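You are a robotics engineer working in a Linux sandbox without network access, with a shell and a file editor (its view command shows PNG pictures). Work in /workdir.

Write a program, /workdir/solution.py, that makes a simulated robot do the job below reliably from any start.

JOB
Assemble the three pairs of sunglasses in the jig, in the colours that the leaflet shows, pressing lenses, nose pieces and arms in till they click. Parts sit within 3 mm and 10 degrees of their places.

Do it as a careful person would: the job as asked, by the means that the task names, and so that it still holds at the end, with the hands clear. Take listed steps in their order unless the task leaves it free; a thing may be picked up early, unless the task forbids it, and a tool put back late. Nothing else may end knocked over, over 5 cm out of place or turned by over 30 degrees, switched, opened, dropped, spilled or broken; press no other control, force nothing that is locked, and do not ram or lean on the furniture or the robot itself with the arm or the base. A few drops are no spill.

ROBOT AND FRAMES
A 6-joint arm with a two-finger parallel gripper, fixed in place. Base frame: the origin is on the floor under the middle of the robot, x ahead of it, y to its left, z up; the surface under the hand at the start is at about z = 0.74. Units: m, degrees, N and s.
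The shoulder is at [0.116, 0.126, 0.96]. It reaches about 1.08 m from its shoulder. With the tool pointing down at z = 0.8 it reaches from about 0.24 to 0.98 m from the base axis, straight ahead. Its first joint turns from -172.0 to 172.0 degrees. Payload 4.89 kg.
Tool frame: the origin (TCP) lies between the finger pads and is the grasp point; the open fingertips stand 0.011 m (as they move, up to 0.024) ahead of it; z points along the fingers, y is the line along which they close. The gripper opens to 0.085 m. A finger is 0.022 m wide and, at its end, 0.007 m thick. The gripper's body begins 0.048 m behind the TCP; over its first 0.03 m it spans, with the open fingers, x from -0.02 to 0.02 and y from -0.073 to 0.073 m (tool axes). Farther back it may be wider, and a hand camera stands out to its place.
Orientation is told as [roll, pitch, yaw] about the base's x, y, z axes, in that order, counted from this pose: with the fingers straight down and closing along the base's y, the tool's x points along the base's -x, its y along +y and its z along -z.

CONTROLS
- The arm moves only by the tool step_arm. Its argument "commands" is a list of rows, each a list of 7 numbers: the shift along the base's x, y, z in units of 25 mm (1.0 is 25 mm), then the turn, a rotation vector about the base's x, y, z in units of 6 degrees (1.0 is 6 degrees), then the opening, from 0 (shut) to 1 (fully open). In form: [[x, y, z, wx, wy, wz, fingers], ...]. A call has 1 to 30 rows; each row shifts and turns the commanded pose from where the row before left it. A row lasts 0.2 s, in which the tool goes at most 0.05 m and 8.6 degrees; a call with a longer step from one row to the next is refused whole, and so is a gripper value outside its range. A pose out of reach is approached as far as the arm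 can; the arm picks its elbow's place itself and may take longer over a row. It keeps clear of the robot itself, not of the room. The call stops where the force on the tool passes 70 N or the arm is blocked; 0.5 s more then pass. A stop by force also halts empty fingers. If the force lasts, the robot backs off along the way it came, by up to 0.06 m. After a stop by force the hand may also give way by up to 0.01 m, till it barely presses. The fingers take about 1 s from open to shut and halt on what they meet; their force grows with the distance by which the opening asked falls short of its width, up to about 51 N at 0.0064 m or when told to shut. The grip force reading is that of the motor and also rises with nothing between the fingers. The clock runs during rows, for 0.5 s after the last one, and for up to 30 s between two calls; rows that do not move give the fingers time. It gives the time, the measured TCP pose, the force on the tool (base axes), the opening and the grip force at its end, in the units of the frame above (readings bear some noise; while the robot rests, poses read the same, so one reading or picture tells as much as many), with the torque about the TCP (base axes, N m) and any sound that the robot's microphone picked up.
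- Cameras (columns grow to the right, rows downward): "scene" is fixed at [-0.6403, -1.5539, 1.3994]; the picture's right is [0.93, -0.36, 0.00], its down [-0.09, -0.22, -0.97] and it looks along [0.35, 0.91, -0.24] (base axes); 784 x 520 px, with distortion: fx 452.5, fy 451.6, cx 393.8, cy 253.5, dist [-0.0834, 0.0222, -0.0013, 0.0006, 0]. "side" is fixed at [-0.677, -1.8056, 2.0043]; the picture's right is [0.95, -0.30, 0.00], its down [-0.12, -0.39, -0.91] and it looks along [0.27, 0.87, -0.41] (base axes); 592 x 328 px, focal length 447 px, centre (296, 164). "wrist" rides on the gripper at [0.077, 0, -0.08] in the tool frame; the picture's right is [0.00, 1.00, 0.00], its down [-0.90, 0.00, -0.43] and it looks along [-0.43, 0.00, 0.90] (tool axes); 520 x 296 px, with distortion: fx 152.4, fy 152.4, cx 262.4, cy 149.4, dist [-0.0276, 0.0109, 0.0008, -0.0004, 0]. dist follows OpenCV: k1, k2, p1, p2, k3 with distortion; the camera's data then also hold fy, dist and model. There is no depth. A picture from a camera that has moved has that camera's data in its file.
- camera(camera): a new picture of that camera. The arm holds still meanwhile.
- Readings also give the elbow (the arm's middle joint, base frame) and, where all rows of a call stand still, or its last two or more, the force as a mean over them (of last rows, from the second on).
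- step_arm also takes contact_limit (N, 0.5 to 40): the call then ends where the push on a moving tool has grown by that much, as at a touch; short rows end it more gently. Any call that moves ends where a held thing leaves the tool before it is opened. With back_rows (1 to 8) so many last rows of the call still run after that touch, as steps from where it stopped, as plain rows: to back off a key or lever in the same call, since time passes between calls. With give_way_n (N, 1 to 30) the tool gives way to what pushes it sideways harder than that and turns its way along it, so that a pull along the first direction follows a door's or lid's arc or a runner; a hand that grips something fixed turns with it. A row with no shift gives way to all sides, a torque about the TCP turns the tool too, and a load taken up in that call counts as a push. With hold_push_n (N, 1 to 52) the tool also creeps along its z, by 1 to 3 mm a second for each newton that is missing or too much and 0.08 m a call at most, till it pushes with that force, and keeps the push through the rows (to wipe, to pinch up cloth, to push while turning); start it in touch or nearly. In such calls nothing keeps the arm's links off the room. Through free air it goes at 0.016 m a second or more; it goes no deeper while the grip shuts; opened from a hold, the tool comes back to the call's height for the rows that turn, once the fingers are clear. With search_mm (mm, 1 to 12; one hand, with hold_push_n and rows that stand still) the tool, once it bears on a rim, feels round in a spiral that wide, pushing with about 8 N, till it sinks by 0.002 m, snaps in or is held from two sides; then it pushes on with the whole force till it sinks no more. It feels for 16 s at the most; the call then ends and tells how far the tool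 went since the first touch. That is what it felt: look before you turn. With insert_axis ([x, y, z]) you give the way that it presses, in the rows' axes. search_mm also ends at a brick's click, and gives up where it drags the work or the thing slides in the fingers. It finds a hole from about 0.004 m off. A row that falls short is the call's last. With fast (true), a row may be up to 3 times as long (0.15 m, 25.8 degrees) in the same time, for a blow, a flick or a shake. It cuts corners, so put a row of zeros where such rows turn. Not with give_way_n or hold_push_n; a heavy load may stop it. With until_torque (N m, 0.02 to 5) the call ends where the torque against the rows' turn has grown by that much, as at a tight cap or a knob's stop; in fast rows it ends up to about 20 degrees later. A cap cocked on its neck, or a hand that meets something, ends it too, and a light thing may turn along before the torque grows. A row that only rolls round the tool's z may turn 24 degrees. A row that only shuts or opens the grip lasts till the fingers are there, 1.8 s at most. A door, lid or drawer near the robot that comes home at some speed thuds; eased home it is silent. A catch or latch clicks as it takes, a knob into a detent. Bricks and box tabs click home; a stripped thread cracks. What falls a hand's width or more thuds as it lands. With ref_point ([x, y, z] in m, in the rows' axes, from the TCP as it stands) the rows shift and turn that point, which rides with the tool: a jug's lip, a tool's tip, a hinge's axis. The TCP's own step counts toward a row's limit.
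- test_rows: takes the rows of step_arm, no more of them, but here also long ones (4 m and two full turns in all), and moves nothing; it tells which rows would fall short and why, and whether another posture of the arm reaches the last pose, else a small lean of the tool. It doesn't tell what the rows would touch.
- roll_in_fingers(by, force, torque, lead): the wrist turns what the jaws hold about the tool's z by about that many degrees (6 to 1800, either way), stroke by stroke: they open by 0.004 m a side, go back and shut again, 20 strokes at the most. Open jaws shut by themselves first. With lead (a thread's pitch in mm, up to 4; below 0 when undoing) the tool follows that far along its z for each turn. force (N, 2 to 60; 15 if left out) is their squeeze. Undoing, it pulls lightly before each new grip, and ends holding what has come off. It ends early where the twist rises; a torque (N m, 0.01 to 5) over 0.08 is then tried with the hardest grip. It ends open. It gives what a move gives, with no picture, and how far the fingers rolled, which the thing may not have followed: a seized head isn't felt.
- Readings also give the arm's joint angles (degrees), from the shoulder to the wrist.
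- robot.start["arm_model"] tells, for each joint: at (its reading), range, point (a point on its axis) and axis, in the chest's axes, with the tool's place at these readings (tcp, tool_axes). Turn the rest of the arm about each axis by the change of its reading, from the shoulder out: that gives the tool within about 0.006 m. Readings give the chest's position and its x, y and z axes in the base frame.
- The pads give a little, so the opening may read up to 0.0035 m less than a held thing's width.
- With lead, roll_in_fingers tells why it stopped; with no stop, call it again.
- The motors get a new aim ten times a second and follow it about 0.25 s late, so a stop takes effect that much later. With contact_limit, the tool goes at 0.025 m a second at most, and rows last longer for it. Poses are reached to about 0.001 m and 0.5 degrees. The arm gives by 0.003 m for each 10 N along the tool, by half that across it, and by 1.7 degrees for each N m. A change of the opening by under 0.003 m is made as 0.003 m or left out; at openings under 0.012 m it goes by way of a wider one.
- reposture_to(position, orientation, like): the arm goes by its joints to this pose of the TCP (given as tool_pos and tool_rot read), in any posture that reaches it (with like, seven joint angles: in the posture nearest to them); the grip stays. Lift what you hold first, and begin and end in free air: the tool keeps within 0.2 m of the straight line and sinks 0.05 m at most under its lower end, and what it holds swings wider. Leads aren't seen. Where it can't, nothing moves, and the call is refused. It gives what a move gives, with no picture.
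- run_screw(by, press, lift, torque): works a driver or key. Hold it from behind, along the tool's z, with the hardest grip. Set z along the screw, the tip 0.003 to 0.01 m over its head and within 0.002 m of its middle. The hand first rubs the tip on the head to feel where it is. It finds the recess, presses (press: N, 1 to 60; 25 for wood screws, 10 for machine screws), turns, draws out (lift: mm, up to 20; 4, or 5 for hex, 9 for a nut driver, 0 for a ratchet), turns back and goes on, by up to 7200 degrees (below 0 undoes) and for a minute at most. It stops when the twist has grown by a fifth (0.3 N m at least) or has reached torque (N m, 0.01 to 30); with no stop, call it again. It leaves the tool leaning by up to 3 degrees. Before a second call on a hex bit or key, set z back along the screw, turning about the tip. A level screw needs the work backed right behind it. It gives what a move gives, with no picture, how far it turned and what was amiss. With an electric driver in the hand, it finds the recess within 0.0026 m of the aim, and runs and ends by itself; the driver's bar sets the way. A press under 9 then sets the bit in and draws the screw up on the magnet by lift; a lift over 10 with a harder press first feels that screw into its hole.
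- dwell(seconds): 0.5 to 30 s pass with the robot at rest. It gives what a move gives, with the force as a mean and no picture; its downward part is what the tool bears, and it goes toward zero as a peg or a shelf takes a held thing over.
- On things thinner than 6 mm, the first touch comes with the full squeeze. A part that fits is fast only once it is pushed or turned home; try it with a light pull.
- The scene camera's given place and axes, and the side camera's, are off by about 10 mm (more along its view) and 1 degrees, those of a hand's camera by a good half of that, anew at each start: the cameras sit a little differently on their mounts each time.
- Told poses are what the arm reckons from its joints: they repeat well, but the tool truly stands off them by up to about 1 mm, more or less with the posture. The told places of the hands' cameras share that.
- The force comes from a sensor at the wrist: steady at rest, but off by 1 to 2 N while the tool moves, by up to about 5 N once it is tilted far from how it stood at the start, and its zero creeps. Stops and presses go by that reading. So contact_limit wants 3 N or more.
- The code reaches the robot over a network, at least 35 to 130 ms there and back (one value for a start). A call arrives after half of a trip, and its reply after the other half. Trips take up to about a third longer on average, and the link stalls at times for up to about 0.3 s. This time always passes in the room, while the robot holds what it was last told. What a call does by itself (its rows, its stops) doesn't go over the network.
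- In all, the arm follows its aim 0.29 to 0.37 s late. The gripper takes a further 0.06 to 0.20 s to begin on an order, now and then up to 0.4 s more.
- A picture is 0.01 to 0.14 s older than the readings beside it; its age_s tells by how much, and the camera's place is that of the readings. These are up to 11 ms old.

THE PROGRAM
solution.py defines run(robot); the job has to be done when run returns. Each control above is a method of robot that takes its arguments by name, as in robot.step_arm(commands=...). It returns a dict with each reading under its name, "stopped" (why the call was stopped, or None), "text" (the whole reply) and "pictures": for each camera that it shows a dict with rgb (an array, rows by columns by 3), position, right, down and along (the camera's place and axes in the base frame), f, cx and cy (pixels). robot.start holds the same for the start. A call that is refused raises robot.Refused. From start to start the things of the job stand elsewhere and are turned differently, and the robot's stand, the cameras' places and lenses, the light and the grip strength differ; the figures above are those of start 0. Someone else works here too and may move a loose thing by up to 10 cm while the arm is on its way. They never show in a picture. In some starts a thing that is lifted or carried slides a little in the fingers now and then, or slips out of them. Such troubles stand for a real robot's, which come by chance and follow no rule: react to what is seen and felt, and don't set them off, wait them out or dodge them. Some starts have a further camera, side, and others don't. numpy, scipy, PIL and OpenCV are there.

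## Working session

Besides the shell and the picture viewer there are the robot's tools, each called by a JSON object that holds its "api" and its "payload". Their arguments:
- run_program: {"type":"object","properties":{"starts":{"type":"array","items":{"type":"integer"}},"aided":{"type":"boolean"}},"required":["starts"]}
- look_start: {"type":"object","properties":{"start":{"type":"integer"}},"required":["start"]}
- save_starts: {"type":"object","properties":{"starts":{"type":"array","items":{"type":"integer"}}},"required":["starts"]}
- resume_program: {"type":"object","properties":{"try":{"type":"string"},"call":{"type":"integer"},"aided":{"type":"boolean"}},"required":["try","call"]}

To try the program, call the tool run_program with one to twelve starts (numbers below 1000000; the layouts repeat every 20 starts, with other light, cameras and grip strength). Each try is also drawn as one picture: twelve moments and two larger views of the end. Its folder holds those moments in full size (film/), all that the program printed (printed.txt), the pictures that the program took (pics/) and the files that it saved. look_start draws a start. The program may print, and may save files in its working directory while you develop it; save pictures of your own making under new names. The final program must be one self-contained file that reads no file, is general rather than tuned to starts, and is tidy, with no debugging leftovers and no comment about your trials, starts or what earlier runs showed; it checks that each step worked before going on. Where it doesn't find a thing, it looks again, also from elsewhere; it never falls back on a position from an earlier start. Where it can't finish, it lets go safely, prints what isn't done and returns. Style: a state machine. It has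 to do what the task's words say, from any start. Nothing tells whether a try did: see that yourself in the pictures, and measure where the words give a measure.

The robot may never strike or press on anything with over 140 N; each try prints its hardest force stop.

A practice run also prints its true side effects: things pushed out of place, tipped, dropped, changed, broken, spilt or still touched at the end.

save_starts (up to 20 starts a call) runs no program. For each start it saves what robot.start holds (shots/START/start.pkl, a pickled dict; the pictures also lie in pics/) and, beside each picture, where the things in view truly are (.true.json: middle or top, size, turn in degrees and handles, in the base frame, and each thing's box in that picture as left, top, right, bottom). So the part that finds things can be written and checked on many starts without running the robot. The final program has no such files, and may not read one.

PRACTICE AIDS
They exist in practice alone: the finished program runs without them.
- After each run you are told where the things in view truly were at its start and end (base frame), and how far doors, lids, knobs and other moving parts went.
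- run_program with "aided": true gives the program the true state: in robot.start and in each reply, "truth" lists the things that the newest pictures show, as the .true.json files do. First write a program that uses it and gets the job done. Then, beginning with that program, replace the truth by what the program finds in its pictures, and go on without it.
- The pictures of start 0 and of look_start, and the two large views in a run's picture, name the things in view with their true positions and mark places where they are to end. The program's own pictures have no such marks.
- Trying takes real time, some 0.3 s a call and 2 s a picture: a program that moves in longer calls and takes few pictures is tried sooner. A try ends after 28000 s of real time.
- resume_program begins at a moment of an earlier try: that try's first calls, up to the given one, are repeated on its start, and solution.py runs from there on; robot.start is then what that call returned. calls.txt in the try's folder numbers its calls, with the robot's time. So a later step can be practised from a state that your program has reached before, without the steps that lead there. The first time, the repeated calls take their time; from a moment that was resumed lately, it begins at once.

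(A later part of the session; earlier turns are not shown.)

```bash
cd /workdir && cat src/30_hand.py src/40_kinds.py
```

```text
# ---------------------------------------------------------------- the hand

FULL_OPENING = 85.0
ROW_SHIFT, ROW_TURN, ROWS_PER_CALL = 25.0, 6.0, 30


class Hand:
    """Moves the gripper and keeps what it last felt and heard."""

    def __init__(self, robot):
        self.robot, self.clicked = robot, False
        self.mount, self.correction = None, np.eye(4)       # of the camera, once calibrated
        self.read(robot.start)
        self.aim, self.asked = self.pose, min(self.opening, FULL_OPENING)
        model = robot.start["arm_model"]
        joints, axes = 1000 * np.array(model["point"]), np.array(model["axis"])
        self.pivot = joints[0] + 1000 * np.array(robot.start["chest position"])
        self.sidestep = (joints[5] - joints[0]) @ axes[1]
        self.span = np.linalg.norm(np.cross(joints[[3, 4]] - joints[[1, 3]], axes[1]), axis=1).sum()
        self.knuckle = abs((joints[6] - joints[5]) @ axes[5])
        self.neck = (1000 * np.array(model["tcp"]) - joints[5]) @ axes[6]

    def read(self, reply):
        roll, pitch, yaw = reply["tool_rot"]
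        self.pose = (shift(*1000 * np.array(reply["tool_pos"]))
                     @ turn(z=yaw) @ turn(y=pitch) @ turn(x=roll) @ turn(y=180))
        self.force = np.array(reply["force"], float)
        self.opening, self.squeeze = 1000 * reply["opening"], reply["finger_force"]
        self.stopped = reply["stopped"]
        self.listen(reply)

    def listen(self, reply):
        """A part is home once it has clicked, unless it has popped off again."""
        for sound in re.findall("snap|click|pop", " ".join(re.findall("heard:.*", reply["text"]))):
            self.clicked = sound != "pop"

    def posture(self, pose):
        """The angles of the first and last joint at a pose, and how far the arm has to stretch."""
        x, y, _ = wrist = apply(pose, [0, 0, -self.neck]) - self.pivot
        heading = np.arctan2(y, x) - np.arcsin(min(1, self.sidestep / np.hypot(x, y)))
        across = np.array([-np.sin(heading), np.cos(heading), 0])
        outward = unit(np.cross(pose[:3, 2], across))
        roll = np.arctan2(outward @ pose[:3, 1], -outward @ pose[:3, 0])
        stretch = np.linalg.norm(np.cross(wrist - self.knuckle * outward, across))
        return np.degrees(heading), np.degrees(roll), stretch

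    def wrist_roll(self, pose):
        return self.posture(pose)[1]

    def strain(self, pose):
        """How awkward a pose is for the wrist."""
        return (self.wrist_roll(pose) / 120) ** 2 + tilt_of(pose) / 15

    def reaches(self, pose):
        """Whether the arm can take a pose, with a little to spare."""
        _, roll, stretch = self.posture(pose)
        return abs(roll) < 171 and 0.25 * self.span < stretch < self.span - 8 and pose[2, 2] < -0.4

    def drawn_in(self, pose):
        """The pose, brought as much nearer as the arm's length calls for."""
        for _ in range(40):
            if self.posture(pose)[2] > self.span - 6:
                pose = shift(*5 * unit(self.pivot[:2] - pose[:2, 3])) @ pose
        return pose

    def path(self, start, goal, stride):
        """Poses along a straight line, turning the way round that the wrist can follow."""
        ends = []
        for pose in (start, goal):
            lean = unit(np.cross([0, 0, -1], pose[:3, 2])) * tilt_of(pose)
            heading, roll, _ = self.posture(pose)
            yaw = heading - roll + wrapped(yaw_of(turn(*-lean) @ pose) - heading + roll)
            ends.append(np.r_[place_of(pose), lean, yaw])
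        way, swing = np.linalg.norm(ends[1][:3] - ends[0][:3]), np.linalg.norm(ends[1][3:] - ends[0][3:])
        return [shift(*step[:3]) @ turn(*step[3:6]) @ downward(0, 0, 0, step[6])
                for step in np.linspace(*ends, int(max(way / stride, swing / 6.5)) + 2)]

    def rows_along(self, poses):
        return [np.r_[(after - before)[:3, 3] / ROW_SHIFT, turn_between(before, after) / ROW_TURN,
                      self.asked / FULL_OPENING].tolist() for before, after in zip(poses, poses[1:])]

    def move(self, goal, stride=40.0, **options):
        """Goes straight to a pose, and tells whether nothing stopped it."""
        rows, start = self.rows_along(self.path(self.aim, goal, stride)), self.aim
        for first in range(0, len(rows), ROWS_PER_CALL):
            self.read(self.robot.step_arm(commands=rows[first:first + ROWS_PER_CALL], **options))
            if self.stopped:
                way = unit((goal - start)[:3, 3])
                on_line = shift(*way * ((self.pose - start)[:3, 3] @ way)) @ start
                self.aim = on_line if "row's line" in self.stopped else self.pose
                return False
        self.aim = goal
        return True

    def glide(self, goal, stride=40.0):
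        """A move through free air, after which the aim is known to lie close to the reading."""
        if not self.move(goal, stride):
            raise Setback(f"a move was stopped: {self.stopped}")
        place = place_of(self.pose) + (self.aim - self.pose)[:3, 3].clip(-0.8, 0.8)
        self.aim = placed(turn(*turn_between(self.pose, self.aim).clip(-0.4, 0.4)) @ self.pose, place)

    def lift(self, height):
        self.glide(shift(z=height) @ self.aim, 15.0)

    def back_off(self, height):
        """Rises off something that the hand has pressed on or run into."""
        goal = shift(z=height) @ self.aim
        if not self.move(goal, 8.0):
            self.move(goal, 8.0)

    def feel(self, way, limit=3.5):
        """Moves gently by a vector, and tells whether it touched something."""
        return not self.move(shift(*way) @ self.aim, max(1.0, np.linalg.norm(way) / 25),
                             contact_limit=limit)

    def feel_round(self):
        """Feels for the hole on whose edge the held part stands, and lets the part sink in."""
        self.read(self.robot.step_arm(commands=self.rows_along(6 * [self.aim]), hold_push_n=9,
                                      search_mm=4, insert_axis=[0, 0, -1]))
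        self.aim = self.pose

    def wipe(self, way):
        """Moves by a level vector while bearing lightly on what is under the fingertips."""
        self.move(shift(*way) @ self.aim, 2.5, hold_push_n=5)
        self.aim = self.pose

    def push(self, force, depth, twists=()):
        """Pushes straight down, up to a force or depth, and twists, until it clicks; then eases off."""
        start, rest, zero = self.pose, self.aim, self.force
        for _ in range(40):
            load, sunk = self.force - zero, start[2, 3] - self.pose[2, 3]
            if self.clicked or load[2] > force or sunk > depth:
                break
            relief = (0.6 * (start - self.pose)[:2, 3] + 0.15 * load[:2]).clip(-1, 1)
            if not self.move(shift(*relief, -min(2.0, force / 6)) @ self.aim):
                break
        for twisted in [self.aim @ turn(z=angle) for angle in twists]:
            if not self.clicked and not self.stopped:
                self.move(twisted)
        self.move(at_height(rest, self.pose[2, 3]))

    def holds(self, width):
        return self.squeeze > 8 and -3.0 < self.opening - width < 2.5

    def grip(self, opening):
        self.asked = float(np.clip(opening, 0, FULL_OPENING))
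        self.move(self.aim)

    def view(self):
        reply = self.robot.camera(camera="wrist")
        self.listen(reply)
        return View(reply["pictures"]["wrist"], self.pose, self.opening, self.correction)
# ---------------------------------------------------------------- the four kinds of part

@dataclass(eq=False)
class Grip:
    tool: np.ndarray        # the tool's pose in the part's axes
    width: float
    opening: float          # on the way in
    cost: float
    direct: bool = True     # otherwise the part has to be set down and gripped anew
    grounded: bool = False  # the fingertips go down onto what the part lies on
    twist: tuple = (0, 0, 0)    # how the jaws turn the part as they shut on it


def pinch(point, yaw, pitch, width, along=0.0):
    """The tool pose whose fingertips end at a point, so far along their width."""
    return downward(*point, yaw, pitch) @ shift(-along, 0, -fingertip_reach(width))


def sine(angle):
    return np.sin(np.radians(abs(angle)))


def is_level(pose):
    return tilt_of(pose) < 0.8


def is_standing(pose):
    return pose[2, 1] > 0.9


def is_on_edge(pose):
    return abs(pose[2, 0]) > 0.7


def roll_of(pose):
    """The turn about its own y that would bring a part's z uppermost."""
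    return np.degrees(np.arctan2(pose[2, 0], pose[2, 2]))


class Kind:
    """How a kind of part is found, gripped and fitted."""

    palette = PLASTICS
    unlit_share = 30            # the percentage of it that is likely to be free of glints
    symmetries = (0,)
    rolls = (0,)                # the ways up in which it can lie, as turns about its y
    mistakes = ()               # changes of its pose that leave its outline much the same
    spread = LEVEL
    least_quality = 0.68
    squeeze = 20.0              # how far the fingers are told to close beyond its width
    lift = 28.0
    detent = 0.0                # how far over its seat it rests until it is pressed in
    top, straddle = 0.0, 0.0    # the height at which it is pressed, and the opening for that
    most_askew = 6.0            # how far it may be turned in its seat before it is pressed
    twists = ()                 # the turns that help it in under the fingertips
    bulge = 0.0                 # how far its underside stands out beyond its edges
    store_looks = ((210, 0, 15),)       # a look is the camera's distance, a yaw and a pitch
    swings = (0, 80, -40)               # each new look at a thing comes from another side

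    def swung(self, looks, attempt):
        return np.add(looks, (0, self.swings[attempt % len(self.swings)], 0))

    def is_plausible(self, part):
        return has_hue(part.shade, self.palette.get(part.colour(), (1, 1, 1)))

    def store(self, bench):
        """The middle of the place where parts of this kind are kept."""
        return apply(bench.jig, [0, 200, 0])

    def close_looks(self, pose):
        return (150, 0, -5), (160, -90, -8), (155, -60, 20)

    def rests(self, bench, part):
        """Where a part that is awkward to grip can be set down; one on edge is made to tip over."""
        lie = np.eye(4)
        if is_on_edge(part.pose):
            lie = shift(z=12) @ turn(y=-48 * np.sign(part.pose[2, 0]))
        return [bench.jig @ shift(x, y) @ turn(z=yaw) @ lie @ shift(*-self.solid.middle[:2])
                for x in (-100, 20) for y in (220, 320, 420) for yaw in range(0, 360, 90)]

    def edge_grips(self, pose, ys):
        """Grips across the two faces of a part that stands on its edge."""
        width, roll = self.solid.face - self.solid.floor, roll_of(pose)
        for (rank, y), yaw in itertools.product(enumerate(ys), (90, -90)):
            tool = shift(0, y, self.solid.middle[2]) @ turn(y=roll) @ pinch((0, 0, -1), yaw, 0, width)
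            yield Grip(tool, width, width + 14, rank, False, True, (0, wrapped(roll, 90), 0))

    def guesses(self, bench, view, spot, span):
        """Likely poses of parts that lie on the table or on what stands there."""
        guesses = []
        for roll, height in itertools.product(self.rolls, (PLATE_TOP / 2, POST_TOP)):
            plane = shift(*spot[:2], bench.table + height)
            found = []
            for pose in leading(search(self.solid, view, plane, (span, span), *self.raster, roll), 12):
                middle, resting = apply(pose, self.solid.middle), bench.settled(self, pose)
                ray, rise = place_of(view.pose) - middle, (apply(resting, self.solid.middle) - middle)[2]
                if -12 < rise < 22:
                    found.append(bench.settled(self, shift(*ray * rise / ray[2]) @ pose))
            guesses += found[:9 // len(self.rolls) + 1]
        return guesses

    def sightings(self, bench, views, guesses):
        """A tilt shows poorly, so a part lies as guessed unless another slant fits clearly better."""
        found = [fit(self.solid, guess, views, self.spread, CLOSE) for guess in guesses]
        if len(views) == 1:
            return found
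        slanted = [fit(self.solid, guess, views, LOOSE) for guess in guesses]
        for count in (3, 1, 1):
            slanted += [fit(self.solid, pose @ mistake, views, LOOSE, WIDE)
                        for pose in leading(slanted, count) for mistake in self.mistakes]
        for seen in slanted:
            edge = apply(seen.pose, self.solid.points)
            if -5 < min(edge[:, 2] - bench.ground(self, edge)) < 7 and not is_standing(seen.pose):
                found.append(Sighting(seen.pose, seen.quality - 0.08))
        return found

    def sight_held(self, view, pose):
        return fit(self.outline, pose, [view], self.in_hand, WIDE, view.fingertips())


class Frame(Kind):
    """Held by the peg on its bridge, and laid between the locators."""

    name, solid, outline, raster = "frame", FRAME, FRAME, (2.0, range(0, 360, 6))
    seats = [np.eye(4)]
    in_hand = (3, 1, 0.1, 0.3, 0.3, 10)

    def guesses(self, bench, view, spot, span):
        return [guess @ turn(z=yaw) for guess in super().guesses(bench, view, spot, span)
                for yaw in (0, 180)]

    def grips(self, pose):
        for pitch, yaw in itertools.product((0, -12, -18, -24), range(0, 360, 15)):
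            point = (0, PEG_Y, RIM_TOP + 1.0 + 5 * sine(pitch))
            yield Grip(pinch(point, yaw, pitch, PEG_WIDTH, 6 * bool(pitch)), PEG_WIDTH, 14, -pitch,
                       is_level(pose))


class Lens(Kind):
    """Held by its edges, let into its rim and pressed in with the fingertips."""

    name, solid, outline, raster = "lens", LENS, LENS_FACE, (1.5, range(0, 180, 10))
    seats = [shift(side * RIM_X, 0, LENS_SEAT) for side in SIDES]
    palette, unlit_share, symmetries = TINTS, 15, (0, 180)
    store_looks = (160, -90, -8), (165, -90, 20)
    in_hand = (3, 0, 0, 0, 0, 0)
    squeeze, detent, top, straddle = 4.0, 1.2, LENS_OVER, 22.0
    most_askew, twists = 10.0, (3, 6, 0, -3, -6, -10, 10)
    bulge, least_quality = LENS_UNDER - LENS_EDGE / 2, 0.6

    # The planes in which it can lean on a post.
    LEANS = [turn(z=way) @ shift(12) @ turn(y=tilt) @ shift(out, 0, LENS_UNDER)
             for way in range(0, 360, 30) for tilt, out in ((34, 3), (24, 16))]

    def store(self, bench):
        return apply(bench.board, [0, 0, POST_TOP])

    def rests(self, bench, part):
        return [post @ shift(z=LENS_UNDER) @ turn(z=90) for post in bench.posts()]

    def guesses(self, bench, view, spot, span):
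        guesses = super().guesses(bench, view, spot, span)
        for post in bench.posts():
            if apart(post, shift(*spot)) < span + 20:
                guesses += leading([seen for lean in self.LEANS for seen in
                                    search(LENS, view, post @ lean, (10, 8), *self.raster)], 6)
        return guesses

    def sight_held(self, view, pose):
        """It is taken to be turned as it was picked up, unless another turn fits clearly better."""
        seen = super().sight_held(view, pose)
        turned = fit(LENS_FACE, pose, [view], (3, 1, 0.15, 0.2, 3, 5), WIDE, view.fingertips())
        clearly = np.linalg.norm(turn_between(pose, turned.pose)) > 4
        return turned if clearly and turned.quality > seen.quality + 0.1 else seen

    def overhang(self, pose):
        """The spot of a lens that overhangs its seat most, and the heading of its edge there."""
        edge = apply(pose, LENS.points)[:, :2]
        size = np.linalg.norm(2 * edge / [LENS_LONG, LENS_SHORT], LENS_POWER, axis=1)
        most = np.argmax(np.linalg.norm(edge, axis=1) * (1 - 1 / size))
        x, y, _ = LENS.directions[most]
        return LENS.points[most] * [1, 1, 0] - [2 * y, -2 * x, 0], np.degrees(np.arctan2(-x, y))

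    def grips(self, pose):
        for yaw, askew, pitch, along, (depth, shallow), gap in itertools.product(
                (0, 180, 90, -90), (0, 13, -13), (0, 10, -10, 20, -20, 30, -30), (0, 4, -4, 7, -7),
                ((4.0, 0), (3.0, 1.5), (0.5, 12)), (7, 4.5)):
            width = LENS_LONG if yaw % 180 else LENS_SHORT
            grounded = depth < LENS_UNDER
            direct = is_level(pose) and width == LENS_SHORT and not pitch and not askew
            cost = shallow + 6 * (not direct) + abs(pitch) / 20 + (along / 4.5) ** 2 + (7 - gap) / 2
            if not (grounded and (pitch or tilt_of(pose) > 14)):
                yield Grip(pinch((0, 0, -depth), yaw + askew, pitch, width, along), width,
                           width + gap + abs(askew) / 4, cost + abs(askew), direct, grounded, (0, 0, askew))


class Nose(Kind):
    """Held across its pads and pressed onto the peg."""

    name, solid, outline, raster = "nose piece", NOSE, NOSE, (1.2, range(0, 360, 12))
    seats = [shift(0, PEG_Y, RIM_TOP)]
    palette = {}
    spread = (20, 20, 0.3, 0.3, 0.3, 20)
    rolls = 0, 90
    in_hand = (3, 1, 0.15, 0.2, 0.5, 1)
    detent, top, least_quality = 2.2, NOSE_HIGH, 0.62

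    def sightings(self, bench, views, guesses):
        """On its edge it looks like any small bar, so it has to show more clearly there."""
        return [Sighting(seen.pose, seen.quality - 0.15 * is_on_edge(seen.pose))
                for seen in super().sightings(bench, views, guesses)]

    def grips(self, pose):
        if is_on_edge(pose):
            yield from self.edge_grips(pose, [-4])
            return
        for pitch, yaw, gap, along in itertools.product((0, -12, -22), (90, -90), (11, 5), (0, 6, -6)):
            point = (0, -4, max(2.8, 1.0 + (11 - along) * sine(pitch)))
            yield Grip(pinch(point, yaw, pitch, NOSE_WIDTH, along), NOSE_WIDTH, NOSE_WIDTH + gap,
                       point[2] - pitch + (11 - gap) / 3 + abs(along) / 2, is_level(pose) and not pitch)


class Arm(Kind):
    """Drawn from the rack by its bend and pressed into its socket.

    One that has fallen is laid across two lens posts, taken from there at a slant and racked again.
    """

    name, solid, raster = "arm", ARM, (2.0, range(0, 360, 3))
    seats = [shift(side * SOCKET_X, SOCKET_Y, SOCKET_FLOOR) @ UPRIGHT for side in SIDES]
    rolls = 0, 180
    mistakes = [shift(y=y) for y in (-14, -7, 7, 14)] + [
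        end @ turn(y=roll) for end in (np.eye(4), shift(y=ARM_LONG) @ turn(z=180)) for roll in (0, 90, 180, 270)]
    store_looks, swings = ((210, -70, 0), (210, -110, 0)), (0, 18, -18)
    lift, detent = 50.0, 2.5

    def is_plausible(self, part):
        """It is too thin to show its colour purely."""
        return True

    def store(self, bench):
        return apply(bench.rack, [0, 0, 110])

    def close_looks(self, pose):
        return self.store_looks if is_standing(pose) else np.add(super().close_looks(pose), (30, 0, 0))

    def rests(self, bench, part):
        if is_on_edge(part.pose):
            return super().rests(bench, part)
        across = [bench.board @ shift(24, y, POST_TOP + ARM_THICK / 2) @ turn(z=90)
                  @ turn(y=180 * (part.pose[2, 2] < 0)) for y in POST_ROWS]
        there = any(abs(pose - part.pose)[:3, :3].max() < 0.3 and apart(pose, part.pose) < 15
                    for pose in across)
        return bench.slots() if there else across

    def guesses(self, bench, view, spot, span):
        racked = [slot @ shift(y=17) @ turn(x, 0, z) @ shift(y=-17) for x in (-3, 0, 3) for z in (-2, 2)
                  for slot in bench.slots() if apart(slot, shift(*spot)) < span + 20]
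        if spot[2] > bench.table + RACK_TOP + 15:
            return racked
        return racked + super().guesses(bench, view, spot, span)

    def sightings(self, bench, views, guesses):
        """A racked one shows poorly, but there is nothing to mistake it for."""
        racked = [fit(RACKED_ARM, guess, views, (0.3, 0.3, 0, 2, 2, 2), CLOSE)
                  for guess in guesses if is_standing(guess)]
        lying = super().sightings(bench, views, [guess for guess in guesses if not is_standing(guess)])
        return ([Sighting(seen.pose, seen.quality + 0.2) for seen in racked]
                + [Sighting(seen.pose, seen.quality - 0.15 * self.is_border(seen.pose, views))
                   for seen in lying])

    def is_border(self, pose, views):
        """Whether a supposed arm parts two unlike surfaces, as the rim of a table does."""
        spine, gaps = apply(pose, [(0, y, 0) for y in range(10, 100, 5)]), []
        for view in views:
            across = 11 * unit(np.cross(spine - place_of(view.pose), pose[:3, 1]))
            gaps += map(colour_gap, *(view.colours(view.project(spine + side * across)) for side in SIDES))
        return np.percentile(gaps, 25) > 0.15

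    def sight_held(self, view, pose):
        """Its sides tell how it leans one way; seen edge-on, only its shoulder tells the other."""
        eye = apply(inverse(pose), place_of(view.pose))
        edge_on = abs(eye[0]) > abs(eye[2])
        seen = fit(ARM, pose, [view], (0, 0.5, 0, 1, 0, not edge_on), CLOSE, view.fingertips())
        end = fit(SHOULDERS[int(eye[0] > 0)], seen.pose, [view], (0, 0, 0, 0, 10, 0), WIDE,
                  view.fingertips())
        return Sighting(end.pose if edge_on and end.quality > 0.5 else seen.pose, seen.quality)

    def grips(self, pose):
        if is_standing(pose):
            for yaw, pitch in itertools.product((90, -90), (0, 12, -12, 24, -24)):
                tool = inverse(UPRIGHT) @ pinch((0, -2, 105), yaw, pitch, ARM_THICK) @ shift(z=10)
                yield Grip(tool, ARM_THICK, 17, 3.0 * (yaw < 0) + abs(pitch) / 4)
            return
        if is_on_edge(pose):
            yield from self.edge_grips(pose, (62, 48, 76, 34, 90, 20))
            return
        face, twist = turn(y=roll_of(pose)), (0, wrapped(roll_of(pose), 90), 0)
        for y, pitch in itertools.product((66, 60), (45, 38, 52)):
            yield Grip(face @ pinch((0, y, -5), 90, pitch, 9), 9, 22, abs(pitch - 45) / 7,
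                       False, False, twist)
        for y, yaw, gap in itertools.product((62, 48, 76, 34, 90, 20), (90, -90), (14, 6)):
            width = np.interp(y, (8.5, 100), (12, 7.2))
            yield Grip(face @ pinch((0, y, -1), yaw, 0, width), width, width + gap,
                       abs(y - 62) / 7 + (14 - gap) / 2, False, True, twist)


FRAMES, LENSES, NOSES, ARMS = KINDS = Frame(), Lens(), Nose(), Arm()
```

```bash
cd /workdir && cat src/25_fixtures.py src/27_leaflet.py src/50_bench.py
```

```text
# ---------------------------------------------------------------- the jig and the camera's mount

def sight_jig(view, table):
    ahead = shift(view.tool[0, 3] + 80, view.tool[1, 3], table)
    plates = [fit(PLATE, guess, [view], AFLOAT).pose
              for guess in leading(search(PLATE, view, ahead, (280, 280), 4.0, range(-90, 90, 3)), 4)]
    return best_fit(LOCATORS, [plate @ turn(z=yaw) for plate in plates for yaw in (0, 180)],
                    [view], AFLOAT, (2, 1.5))


def sight_fixture(solid, views, jig):
    """The lens board or the rack; they stand in a row with the jig, to its right."""
    found = search(solid, views[-1], jig @ shift(y=-320), (70, 170), 3.0, range(-9, 10, 3))
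    return best_fit(solid, leading(found, 4), views)


def sight_leaflet(views, jig):
    """The leaflet leans back on its stand, somewhere behind the jig."""
    found = [seen for x in range(120, 480, 14) for yaw in range(-32, 33, 4)
             for seen in search(LEAFLET, views[-1], jig @ shift(x) @ turn(z=yaw) @ ON_STAND,
                                (0, 240), 6.0, [0])]
    return best_fit(LEAFLET, leading(found, 5), views)


def left_edge(view, jig):
    """The y up to which the hand may go: where the table's colour ends, a wall may begin."""
    strips = [apply(jig, [[x, y, 0] for x in range(-150, 50, 5)]) for y in range(200, 900, 10)]
    colours = unit(np.array([colour_at(strip, [view]) for strip in strips]))
    alike = np.linalg.norm(colours - np.median(colours[:20], axis=0), axis=1) < 0.07
    return strips[np.flatnonzero(alike).max(initial=20)][:, 1].min() - 10


def calibrate(views, jig):
    """Finds the camera's true place on the hand, and the jig's, whose height has been felt."""
    sightings = []
    for view in views:
        found = [seen for z in (-8, 0, 8)
                 for seen in search(LOCATORS, view, shift(z=z) @ jig, (30, 30), 2.0, [0])]
        sightings.append(best_fit(LOCATORS, leading(found, 2), [view], AFLOAT))
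    shown = [(view, seen.pose) for view, seen in zip(views, sightings) if seen.quality > 0.4]
    if len(shown) < len(views) - 1:
        raise Setback("the jig doesn't show clearly")
    values = np.zeros(12)
    for scale in (50, 50, 1, 0.8):
        traces = [Trace(view, LOCATORS.edges_from(apply(inverse(pose), view.pose[:3, 3])), pose, 1.5)
                  for view, pose in shown]

        def misses(numbers):
            return np.concatenate([
                trace.misses(moved(jig, numbers[6:]), moved(trace.view.told, numbers[:6]))
                for trace in traces])

        values = robust_solve(misses, np.concatenate([trace.strength for trace in traces]),
                              values, (20, 20, 20, 3, 3, 3) + LEVEL, scale)
        correction, found = moved(np.eye(4), values[:6]), moved(jig, values[6:])
        if scale <= 1:
            shown = [(view.correct(correction), found) for view in views]
    if fit(LOCATORS, found, views, LEVEL, (1.5,)).quality < 0.5:
        raise Setback("the pictures of the jig don't agree")
    return correction, found
# ---------------------------------------------------------------- reading the leaflet

# The drawing of the finished job: the jig's outline, and the step from one pair to the next.
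DRAWN_JIG = Solid([(np.array([[41.1, 6.4], [14.8, -54.9], [11.6, -54.5], [-51.9, -5.4],
                              [-25.9, 56.2], [-22.3, 56.5]]), 0.2)], 2.0, floor=-0.2, crisp_top=True)
DRAWING_ON_PAGE, DRAWN_STEP = shift(-82, 25), np.array([21.2, -16.4, 0])
DRAWN_LENS = np.linspace([-17.5, 33.0, 0], [-21.0, 25.5, 0], 12)
DRAWN_ARM = np.linspace([-7.0, 38.1, 0], [12.0, 38.1, 0], 20)
BLANK_PAPER = DRAWN_ARM + [6, 10, 0]


def named_once_each(colours, palette):
    """Shares out a palette's names among as many colours, whatever the light they are seen in."""
    brightness = np.exp(np.log(np.add(colours, 1e-3)).mean() - np.log(list(palette.values())).mean())
    (gap, names), (next_gap, _), *_ = sorted(
        (sum(colour_gap(colour / brightness, palette[name]) for colour, name in zip(colours, order)), order)
        for order in itertools.permutations(palette))
    if next_gap < gap + 0.1:
        raise Setback("the leaflet's colours can't be told apart")
    return names


def read_colours(leaflet, view):
    """The colours of plastic and lenses for each pair, from the near nest to the far one."""
    found = search(DRAWN_JIG, view, leaflet @ DRAWING_ON_PAGE, (50, 50), 1.5, range(-6, 7, 3))
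    seen = best_fit(DRAWN_JIG, leading(found, 3), [view], (10, 10, 10, 2, 2, 2), WIDE)
    if seen.quality < 0.5:
        raise Setback("the leaflet's drawing is not to be seen")
    plastics, tints = [], []
    for nest in range(len(NESTS)):
        paper, arm, lens = (colour_at(apply(seen.pose, points + nest * DRAWN_STEP), [view], 50)
                            for points in (BLANK_PAPER, DRAWN_ARM, DRAWN_LENS))
        plastics.append(arm / paper)
        tints.append(lens / paper)
    return list(zip(named_once_each(plastics, PLASTICS), named_once_each(tints, TINTS)))
# ---------------------------------------------------------------- the bench

SEARCH_LOOKS = (240, -60, 0), (210, 0, 15)
WRIST_BOXES = [(-46, 46, -46, 46, -290, -75), (20, 108, -38, 38, -135, -58)]    # wrist, camera


@dataclass(eq=False)
class Part:
    kind: Kind
    shade: np.ndarray       # the darkest that it has looked, since glints only brighten it
    pose: np.ndarray
    quality: float
    fitted: bool = False

    def colour(self):
        return colour_name(self.shade, self.kind.palette)

    def middle(self):
        return apply(self.pose, self.kind.solid.middle)

    def overlaps(self, other):
        body = apply(inverse(other.pose) @ self.pose, self.kind.solid.body)
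        inside = (other.kind.solid.height_at(body[:, :2]) > 0) & (abs(body[:, 2]) < 6)
        return inside.mean() > 0.2 or np.linalg.norm(other.middle() - self.middle()) < 22


class Bench:
    """What is known to be on the table, and how the hand gets about and looks at it."""

    def __init__(self, hand):
        self.hand, self.parts, self.table, self.left_edge = hand, [], TABLE_ABOUT, np.inf
        self.jig = self.board = self.rack = self.leaflet = self.grey = None
        self.lenience = 0.0     # how much less clearly than usual a part may show

    def posts(self):
        return [self.board @ post for post in POSTS]

    def slots(self):
        return [self.rack @ slot for slot in SLOTS]

    def blocks(self):
        return [(PLATE, self.jig), (BOARD, self.board), (RACK, self.rack)]

    def fixtures(self):
        return self.blocks() + [(LOCATORS, self.jig)] + [(POST, post) for post in self.posts()]

    def ground(self, kind, points):
        """The level of what a part of this kind could lie on at these points; brinks don't count."""
        level = np.full(len(points), self.table)
        for solid, pose in self.fixtures() + [
                (part.kind.solid, part.pose) for part in self.parts
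                if is_level(part.pose) and (part.fitted or part.kind is not kind)]:
            xy = apply(inverse(pose), points)[:, :2]
            height = solid.height_at(xy + 1.5 * np.sign(xy))
            level = np.maximum(level, (height > 0) * (pose[2, 3] + solid.floor + height))
        return level

    def settled(self, kind, pose):
        """How a part comes to rest, straight over or under a pose."""
        solid = kind.solid
        skin = np.vstack([solid.points, solid.body * [1, 1, 0] + [0, 0, solid.floor - kind.bulge]])
        skin, middle = apply(pose, skin[::1 + len(skin) // 400]), apply(pose, solid.body.mean(0))
        rise, *slope = linprog([1, 0, 0], -np.c_[np.ones(len(skin)), (skin - middle)[:, :2]],
                               skin[:, 2] - self.ground(kind, skin),
                               bounds=[(None, None)] + 2 * [(-0.6, 0.6)]).x
        tilt = turn(*np.degrees(np.arctan([slope[1], -slope[0]])))
        return shift(z=rise) @ shift(*middle) @ tilt @ shift(*-middle) @ pose

    def vacant(self, part, pose):
        """Whether a part could lie at a pose without coming near another."""
        body = apply(pose, part.kind.solid.body)[:, :2]
        return all(cdist(body, apply(other.pose, other.kind.solid.body)[:, :2]).min() > 6
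                   for other in self.parts if other is not part)

    def ways_out(self, part):
        """Shifts that could free a part, those first that lead to open ground without climbing."""
        body = apply(part.pose, part.kind.solid.body)
        compass = np.array([apply(turn(z=heading), [1, 0, 0]) for heading in range(0, 360, 30)])
        around = (body[::1 + len(body) // 40, None] + 14 * compass).reshape(-1, 3)

        def effort(way):
            climb = max((self.ground(part.kind, body + share * way) - body[:, 2]).max()
                        for share in (0.25, 0.5, 0.75, 1))
            level = self.ground(part.kind, around + way)
            return max(climb, 0) + 10 * np.mean(level > np.median(level)) + np.linalg.norm(way) / 50

        ways = [length * way for way in compass for length in (20, 40)]
        return sorted((way for way in ways if self.vacant(part, shift(*way) @ part.pose)), key=effort)

    def obstacles(self, but):
        """All that is in the way; the hand goes among the racked arms only to take one."""
        return (self.fixtures() + [(STAND, self.leaflet)]
                + [(part.kind.solid, part.pose) for part in self.parts if part is not but]
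                + [(FULL_RACK, self.rack)] * (but is None))

    def clear(self, tool, opening, margin, but=None, load=()):
        """Whether the hand at this pose, with the boxes of its load, touches nothing."""
        boxes = np.sort(np.reshape(hand_boxes(opening) + WRIST_BOXES + list(load), (-1, 3, 2)))
        boxes = boxes + [-margin, margin]
        corners = apply(tool, box_corners(boxes).reshape(-1, 3))
        if corners[:, 2].min() < self.table or corners[:, 1].max() > self.left_edge:
            return False
        for solid, pose in self.obstacles(but):
            if apart(pose, tool) < solid.radius + 220:
                edges = apply(inverse(tool) @ pose, solid.points)[:, None]
                if (solid.contains(apply(inverse(pose), corners)).any()
                        or ((edges > boxes[..., 0]) & (edges < boxes[..., 1])).all(2).any()):
                    return False
        return True

    def can_take(self, part, grip):
        """Whether there is room for the fingers to get round a part, and to lift it."""
        take = part.pose @ grip.tool
        lowest = take @ shift(z=-1.0 * grip.grounded)
        return (self.clear(lowest, grip.opening, 0.6, part) and self.clear(lowest, grip.width, 0.3, part)
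                and self.clear(take @ shift(z=-25), grip.opening, 5.0, part)
                and self.hand.reaches(take) and self.hand.reaches(shift(z=part.kind.lift) @ take))

    def travel(self, goal, part=None, held=None):
        """Goes up, across and down to a pose, as low as is clear for the hand and its part."""
        hand, load = self.hand, []
        if part:
            points = apply(held, part.kind.solid.points)
            load = [np.c_[points.min(0), points.max(0)].ravel()]
        lowest = max(hand.aim[2, 3], goal[2, 3])
        for height in np.arange(lowest, lowest + 400, 12):
            way = hand.path(*(hand.drawn_in(at_height(end, height)) for end in (hand.aim, goal)), 15.0)
            if all(self.clear(pose, opening, 6.0, part, load)
                   for pose in way for opening in {round(hand.opening), round(hand.asked)}):
                break
        else:
            raise NoRoom("there is no clear way")
        for pose in (way[0], way[-1]):
            if height > min(hand.aim[2, 3], goal[2, 3]) and abs(pose - hand.aim).max() > 0.02:
                hand.glide(pose)
        hand.glide(goal)

    def view_of(self, spot, distance, yaw, pitch):
        """Takes a picture of a spot, from as near to the wished-for pose as there is room."""
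        self.hand.asked = FULL_OPENING
        changes = sorted(itertools.product(range(0, 200, 20), (0, -40, 40, -90, 90), (0, -15, -30, -50)),
                         key=lambda change: change[0] + abs(change[1]) - 1.5 * change[2])
        for further, swing, nod in changes:
            tool = (downward(*spot, yaw + swing, pitch + nod)
                    @ shift(*-apply(self.hand.mount, [0, 0, distance + further])))
            if self.clear(tool, FULL_OPENING, 14.0) and self.hand.reaches(tool):
                self.travel(tool)
                return self.hand.view()
        raise NoRoom("there is no room to look")

    def hides(self, view, part):
        """Whether the leaflet, or the racked arms, stand between the camera and a part."""
        sight = np.linspace(part.middle(), place_of(view.pose), 60)
        screens = [(STAND, self.leaflet)] + [(FULL_RACK, self.rack)] * (part.kind is not ARMS)
        return any(solid.contains(apply(inverse(pose), sight)).any() for solid, pose in screens)

    def parts_in(self, views, kind, spot, span, least, guesses=()):
        """The parts of a kind that show at least so clearly around a spot."""
        if kind is ARMS:        # any long edge looks much like one
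            for view, (solid, pose) in itertools.product(views, self.blocks()):
                view.discount(apply(pose, solid.points))
        sightings = kind.sightings(self, views, [*guesses, *kind.guesses(self, views[-1], spot, span)])
        parts = []
        for seen in sorted(sightings, key=lambda seen: -seen.quality):
            if seen.quality < least:
                break
            body = apply(seen.pose, (RACKED_ARM if is_standing(seen.pose) else kind.solid).body)
            shade = min((colour_at(body, [view], kind.unlit_share) for view in views), key=sum)
            part = Part(kind, shade / self.grey, seen.pose, seen.quality)
            if (kind.is_plausible(part) and not all(self.hides(view, part) for view in views)
                    and not any(map(part.overlaps, parts))):
                parts.append(part)
        return parts

    def look_for(self, kind, spot, span, looks, doubt=0.0, earlier=()):
        """Looks around a spot, and notes and returns the parts that were not known."""
        views = [self.view_of(spot, *look) for look in looks]
        parts = self.parts_in(views, kind, spot, span, kind.least_quality - self.lenience - doubt,
                              [part.pose for part in earlier])
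        for part, known in itertools.product(parts, self.loose(kind)):
            if (np.linalg.norm(part.middle() - known.middle()) < 7
                    and min(part.quality, known.quality) > kind.least_quality):
                shades = [part.shade] + [known.shade] * (not is_standing(part.pose))
                part.shade = known.shade = min(shades, key=sum)
        self.forget(earlier)
        new = [part for part in parts
               if not any(part.overlaps(known) for known in self.parts if known.kind is kind)]
        self.parts += new
        return new

    def look_again(self, part, attempt):
        """Replaces what is known of a loose part by what close looks show."""
        looks = part.kind.swung(part.kind.close_looks(part.pose), attempt)
        try:
            return self.look_for(part.kind, part.middle(), 24, looks, earlier=[part])
        except NoRoom:
            self.forget([part])
            return []

    def rounds(self, kind, near):
        """The spots and looks of a search of the whole table, beginning where the part may be."""
        store = kind.store(self)
        spots = [apply(self.jig, [x, y, 0]) for x in (-150, 20, 190, 310) for y in range(-500, 700, 180)]
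        spots = [spot for spot in spots if spot[1] < self.left_edge
                 and not STAND.contains(apply(inverse(self.leaflet), spot + [-60, 0, 5]))]
        quick = ([(near, SEARCH_LOOKS)] * (near is not None)
                 + [(store, kind.swung(kind.store_looks, attempt)) for attempt in range(len(kind.swings))]
                 + [(spot, SEARCH_LOOKS[1:]) for spot in spots])
        thorough = [(spot, SEARCH_LOOKS) for spot in spots]
        start = store if near is None else near
        return [stop for stops in (quick, thorough)
                for stop in sorted(stops, key=lambda stop: np.linalg.norm(stop[0] - start))]

    def seek(self, kind, enough, attempt=0, near=None):
        """Searches until enough(parts of this kind), checking doubtful finds from close by."""
        for spot, looks in self.rounds(kind, near):
            with contextlib.suppress(NoRoom):
                for part in self.look_for(kind, spot, 130, kind.swung(looks, attempt), doubt=0.08):
                    if near is not None or len(looks) == 1 or part.quality < kind.least_quality + 0.05:
                        self.look_again(part, attempt)
            if enough(self.loose(kind)):
                return True
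        return False

    def loose(self, kind):
        return [part for part in self.parts if part.kind is kind and not part.fitted]

    def forget(self, parts):
        self.parts = [part for part in self.parts if part not in parts]
```

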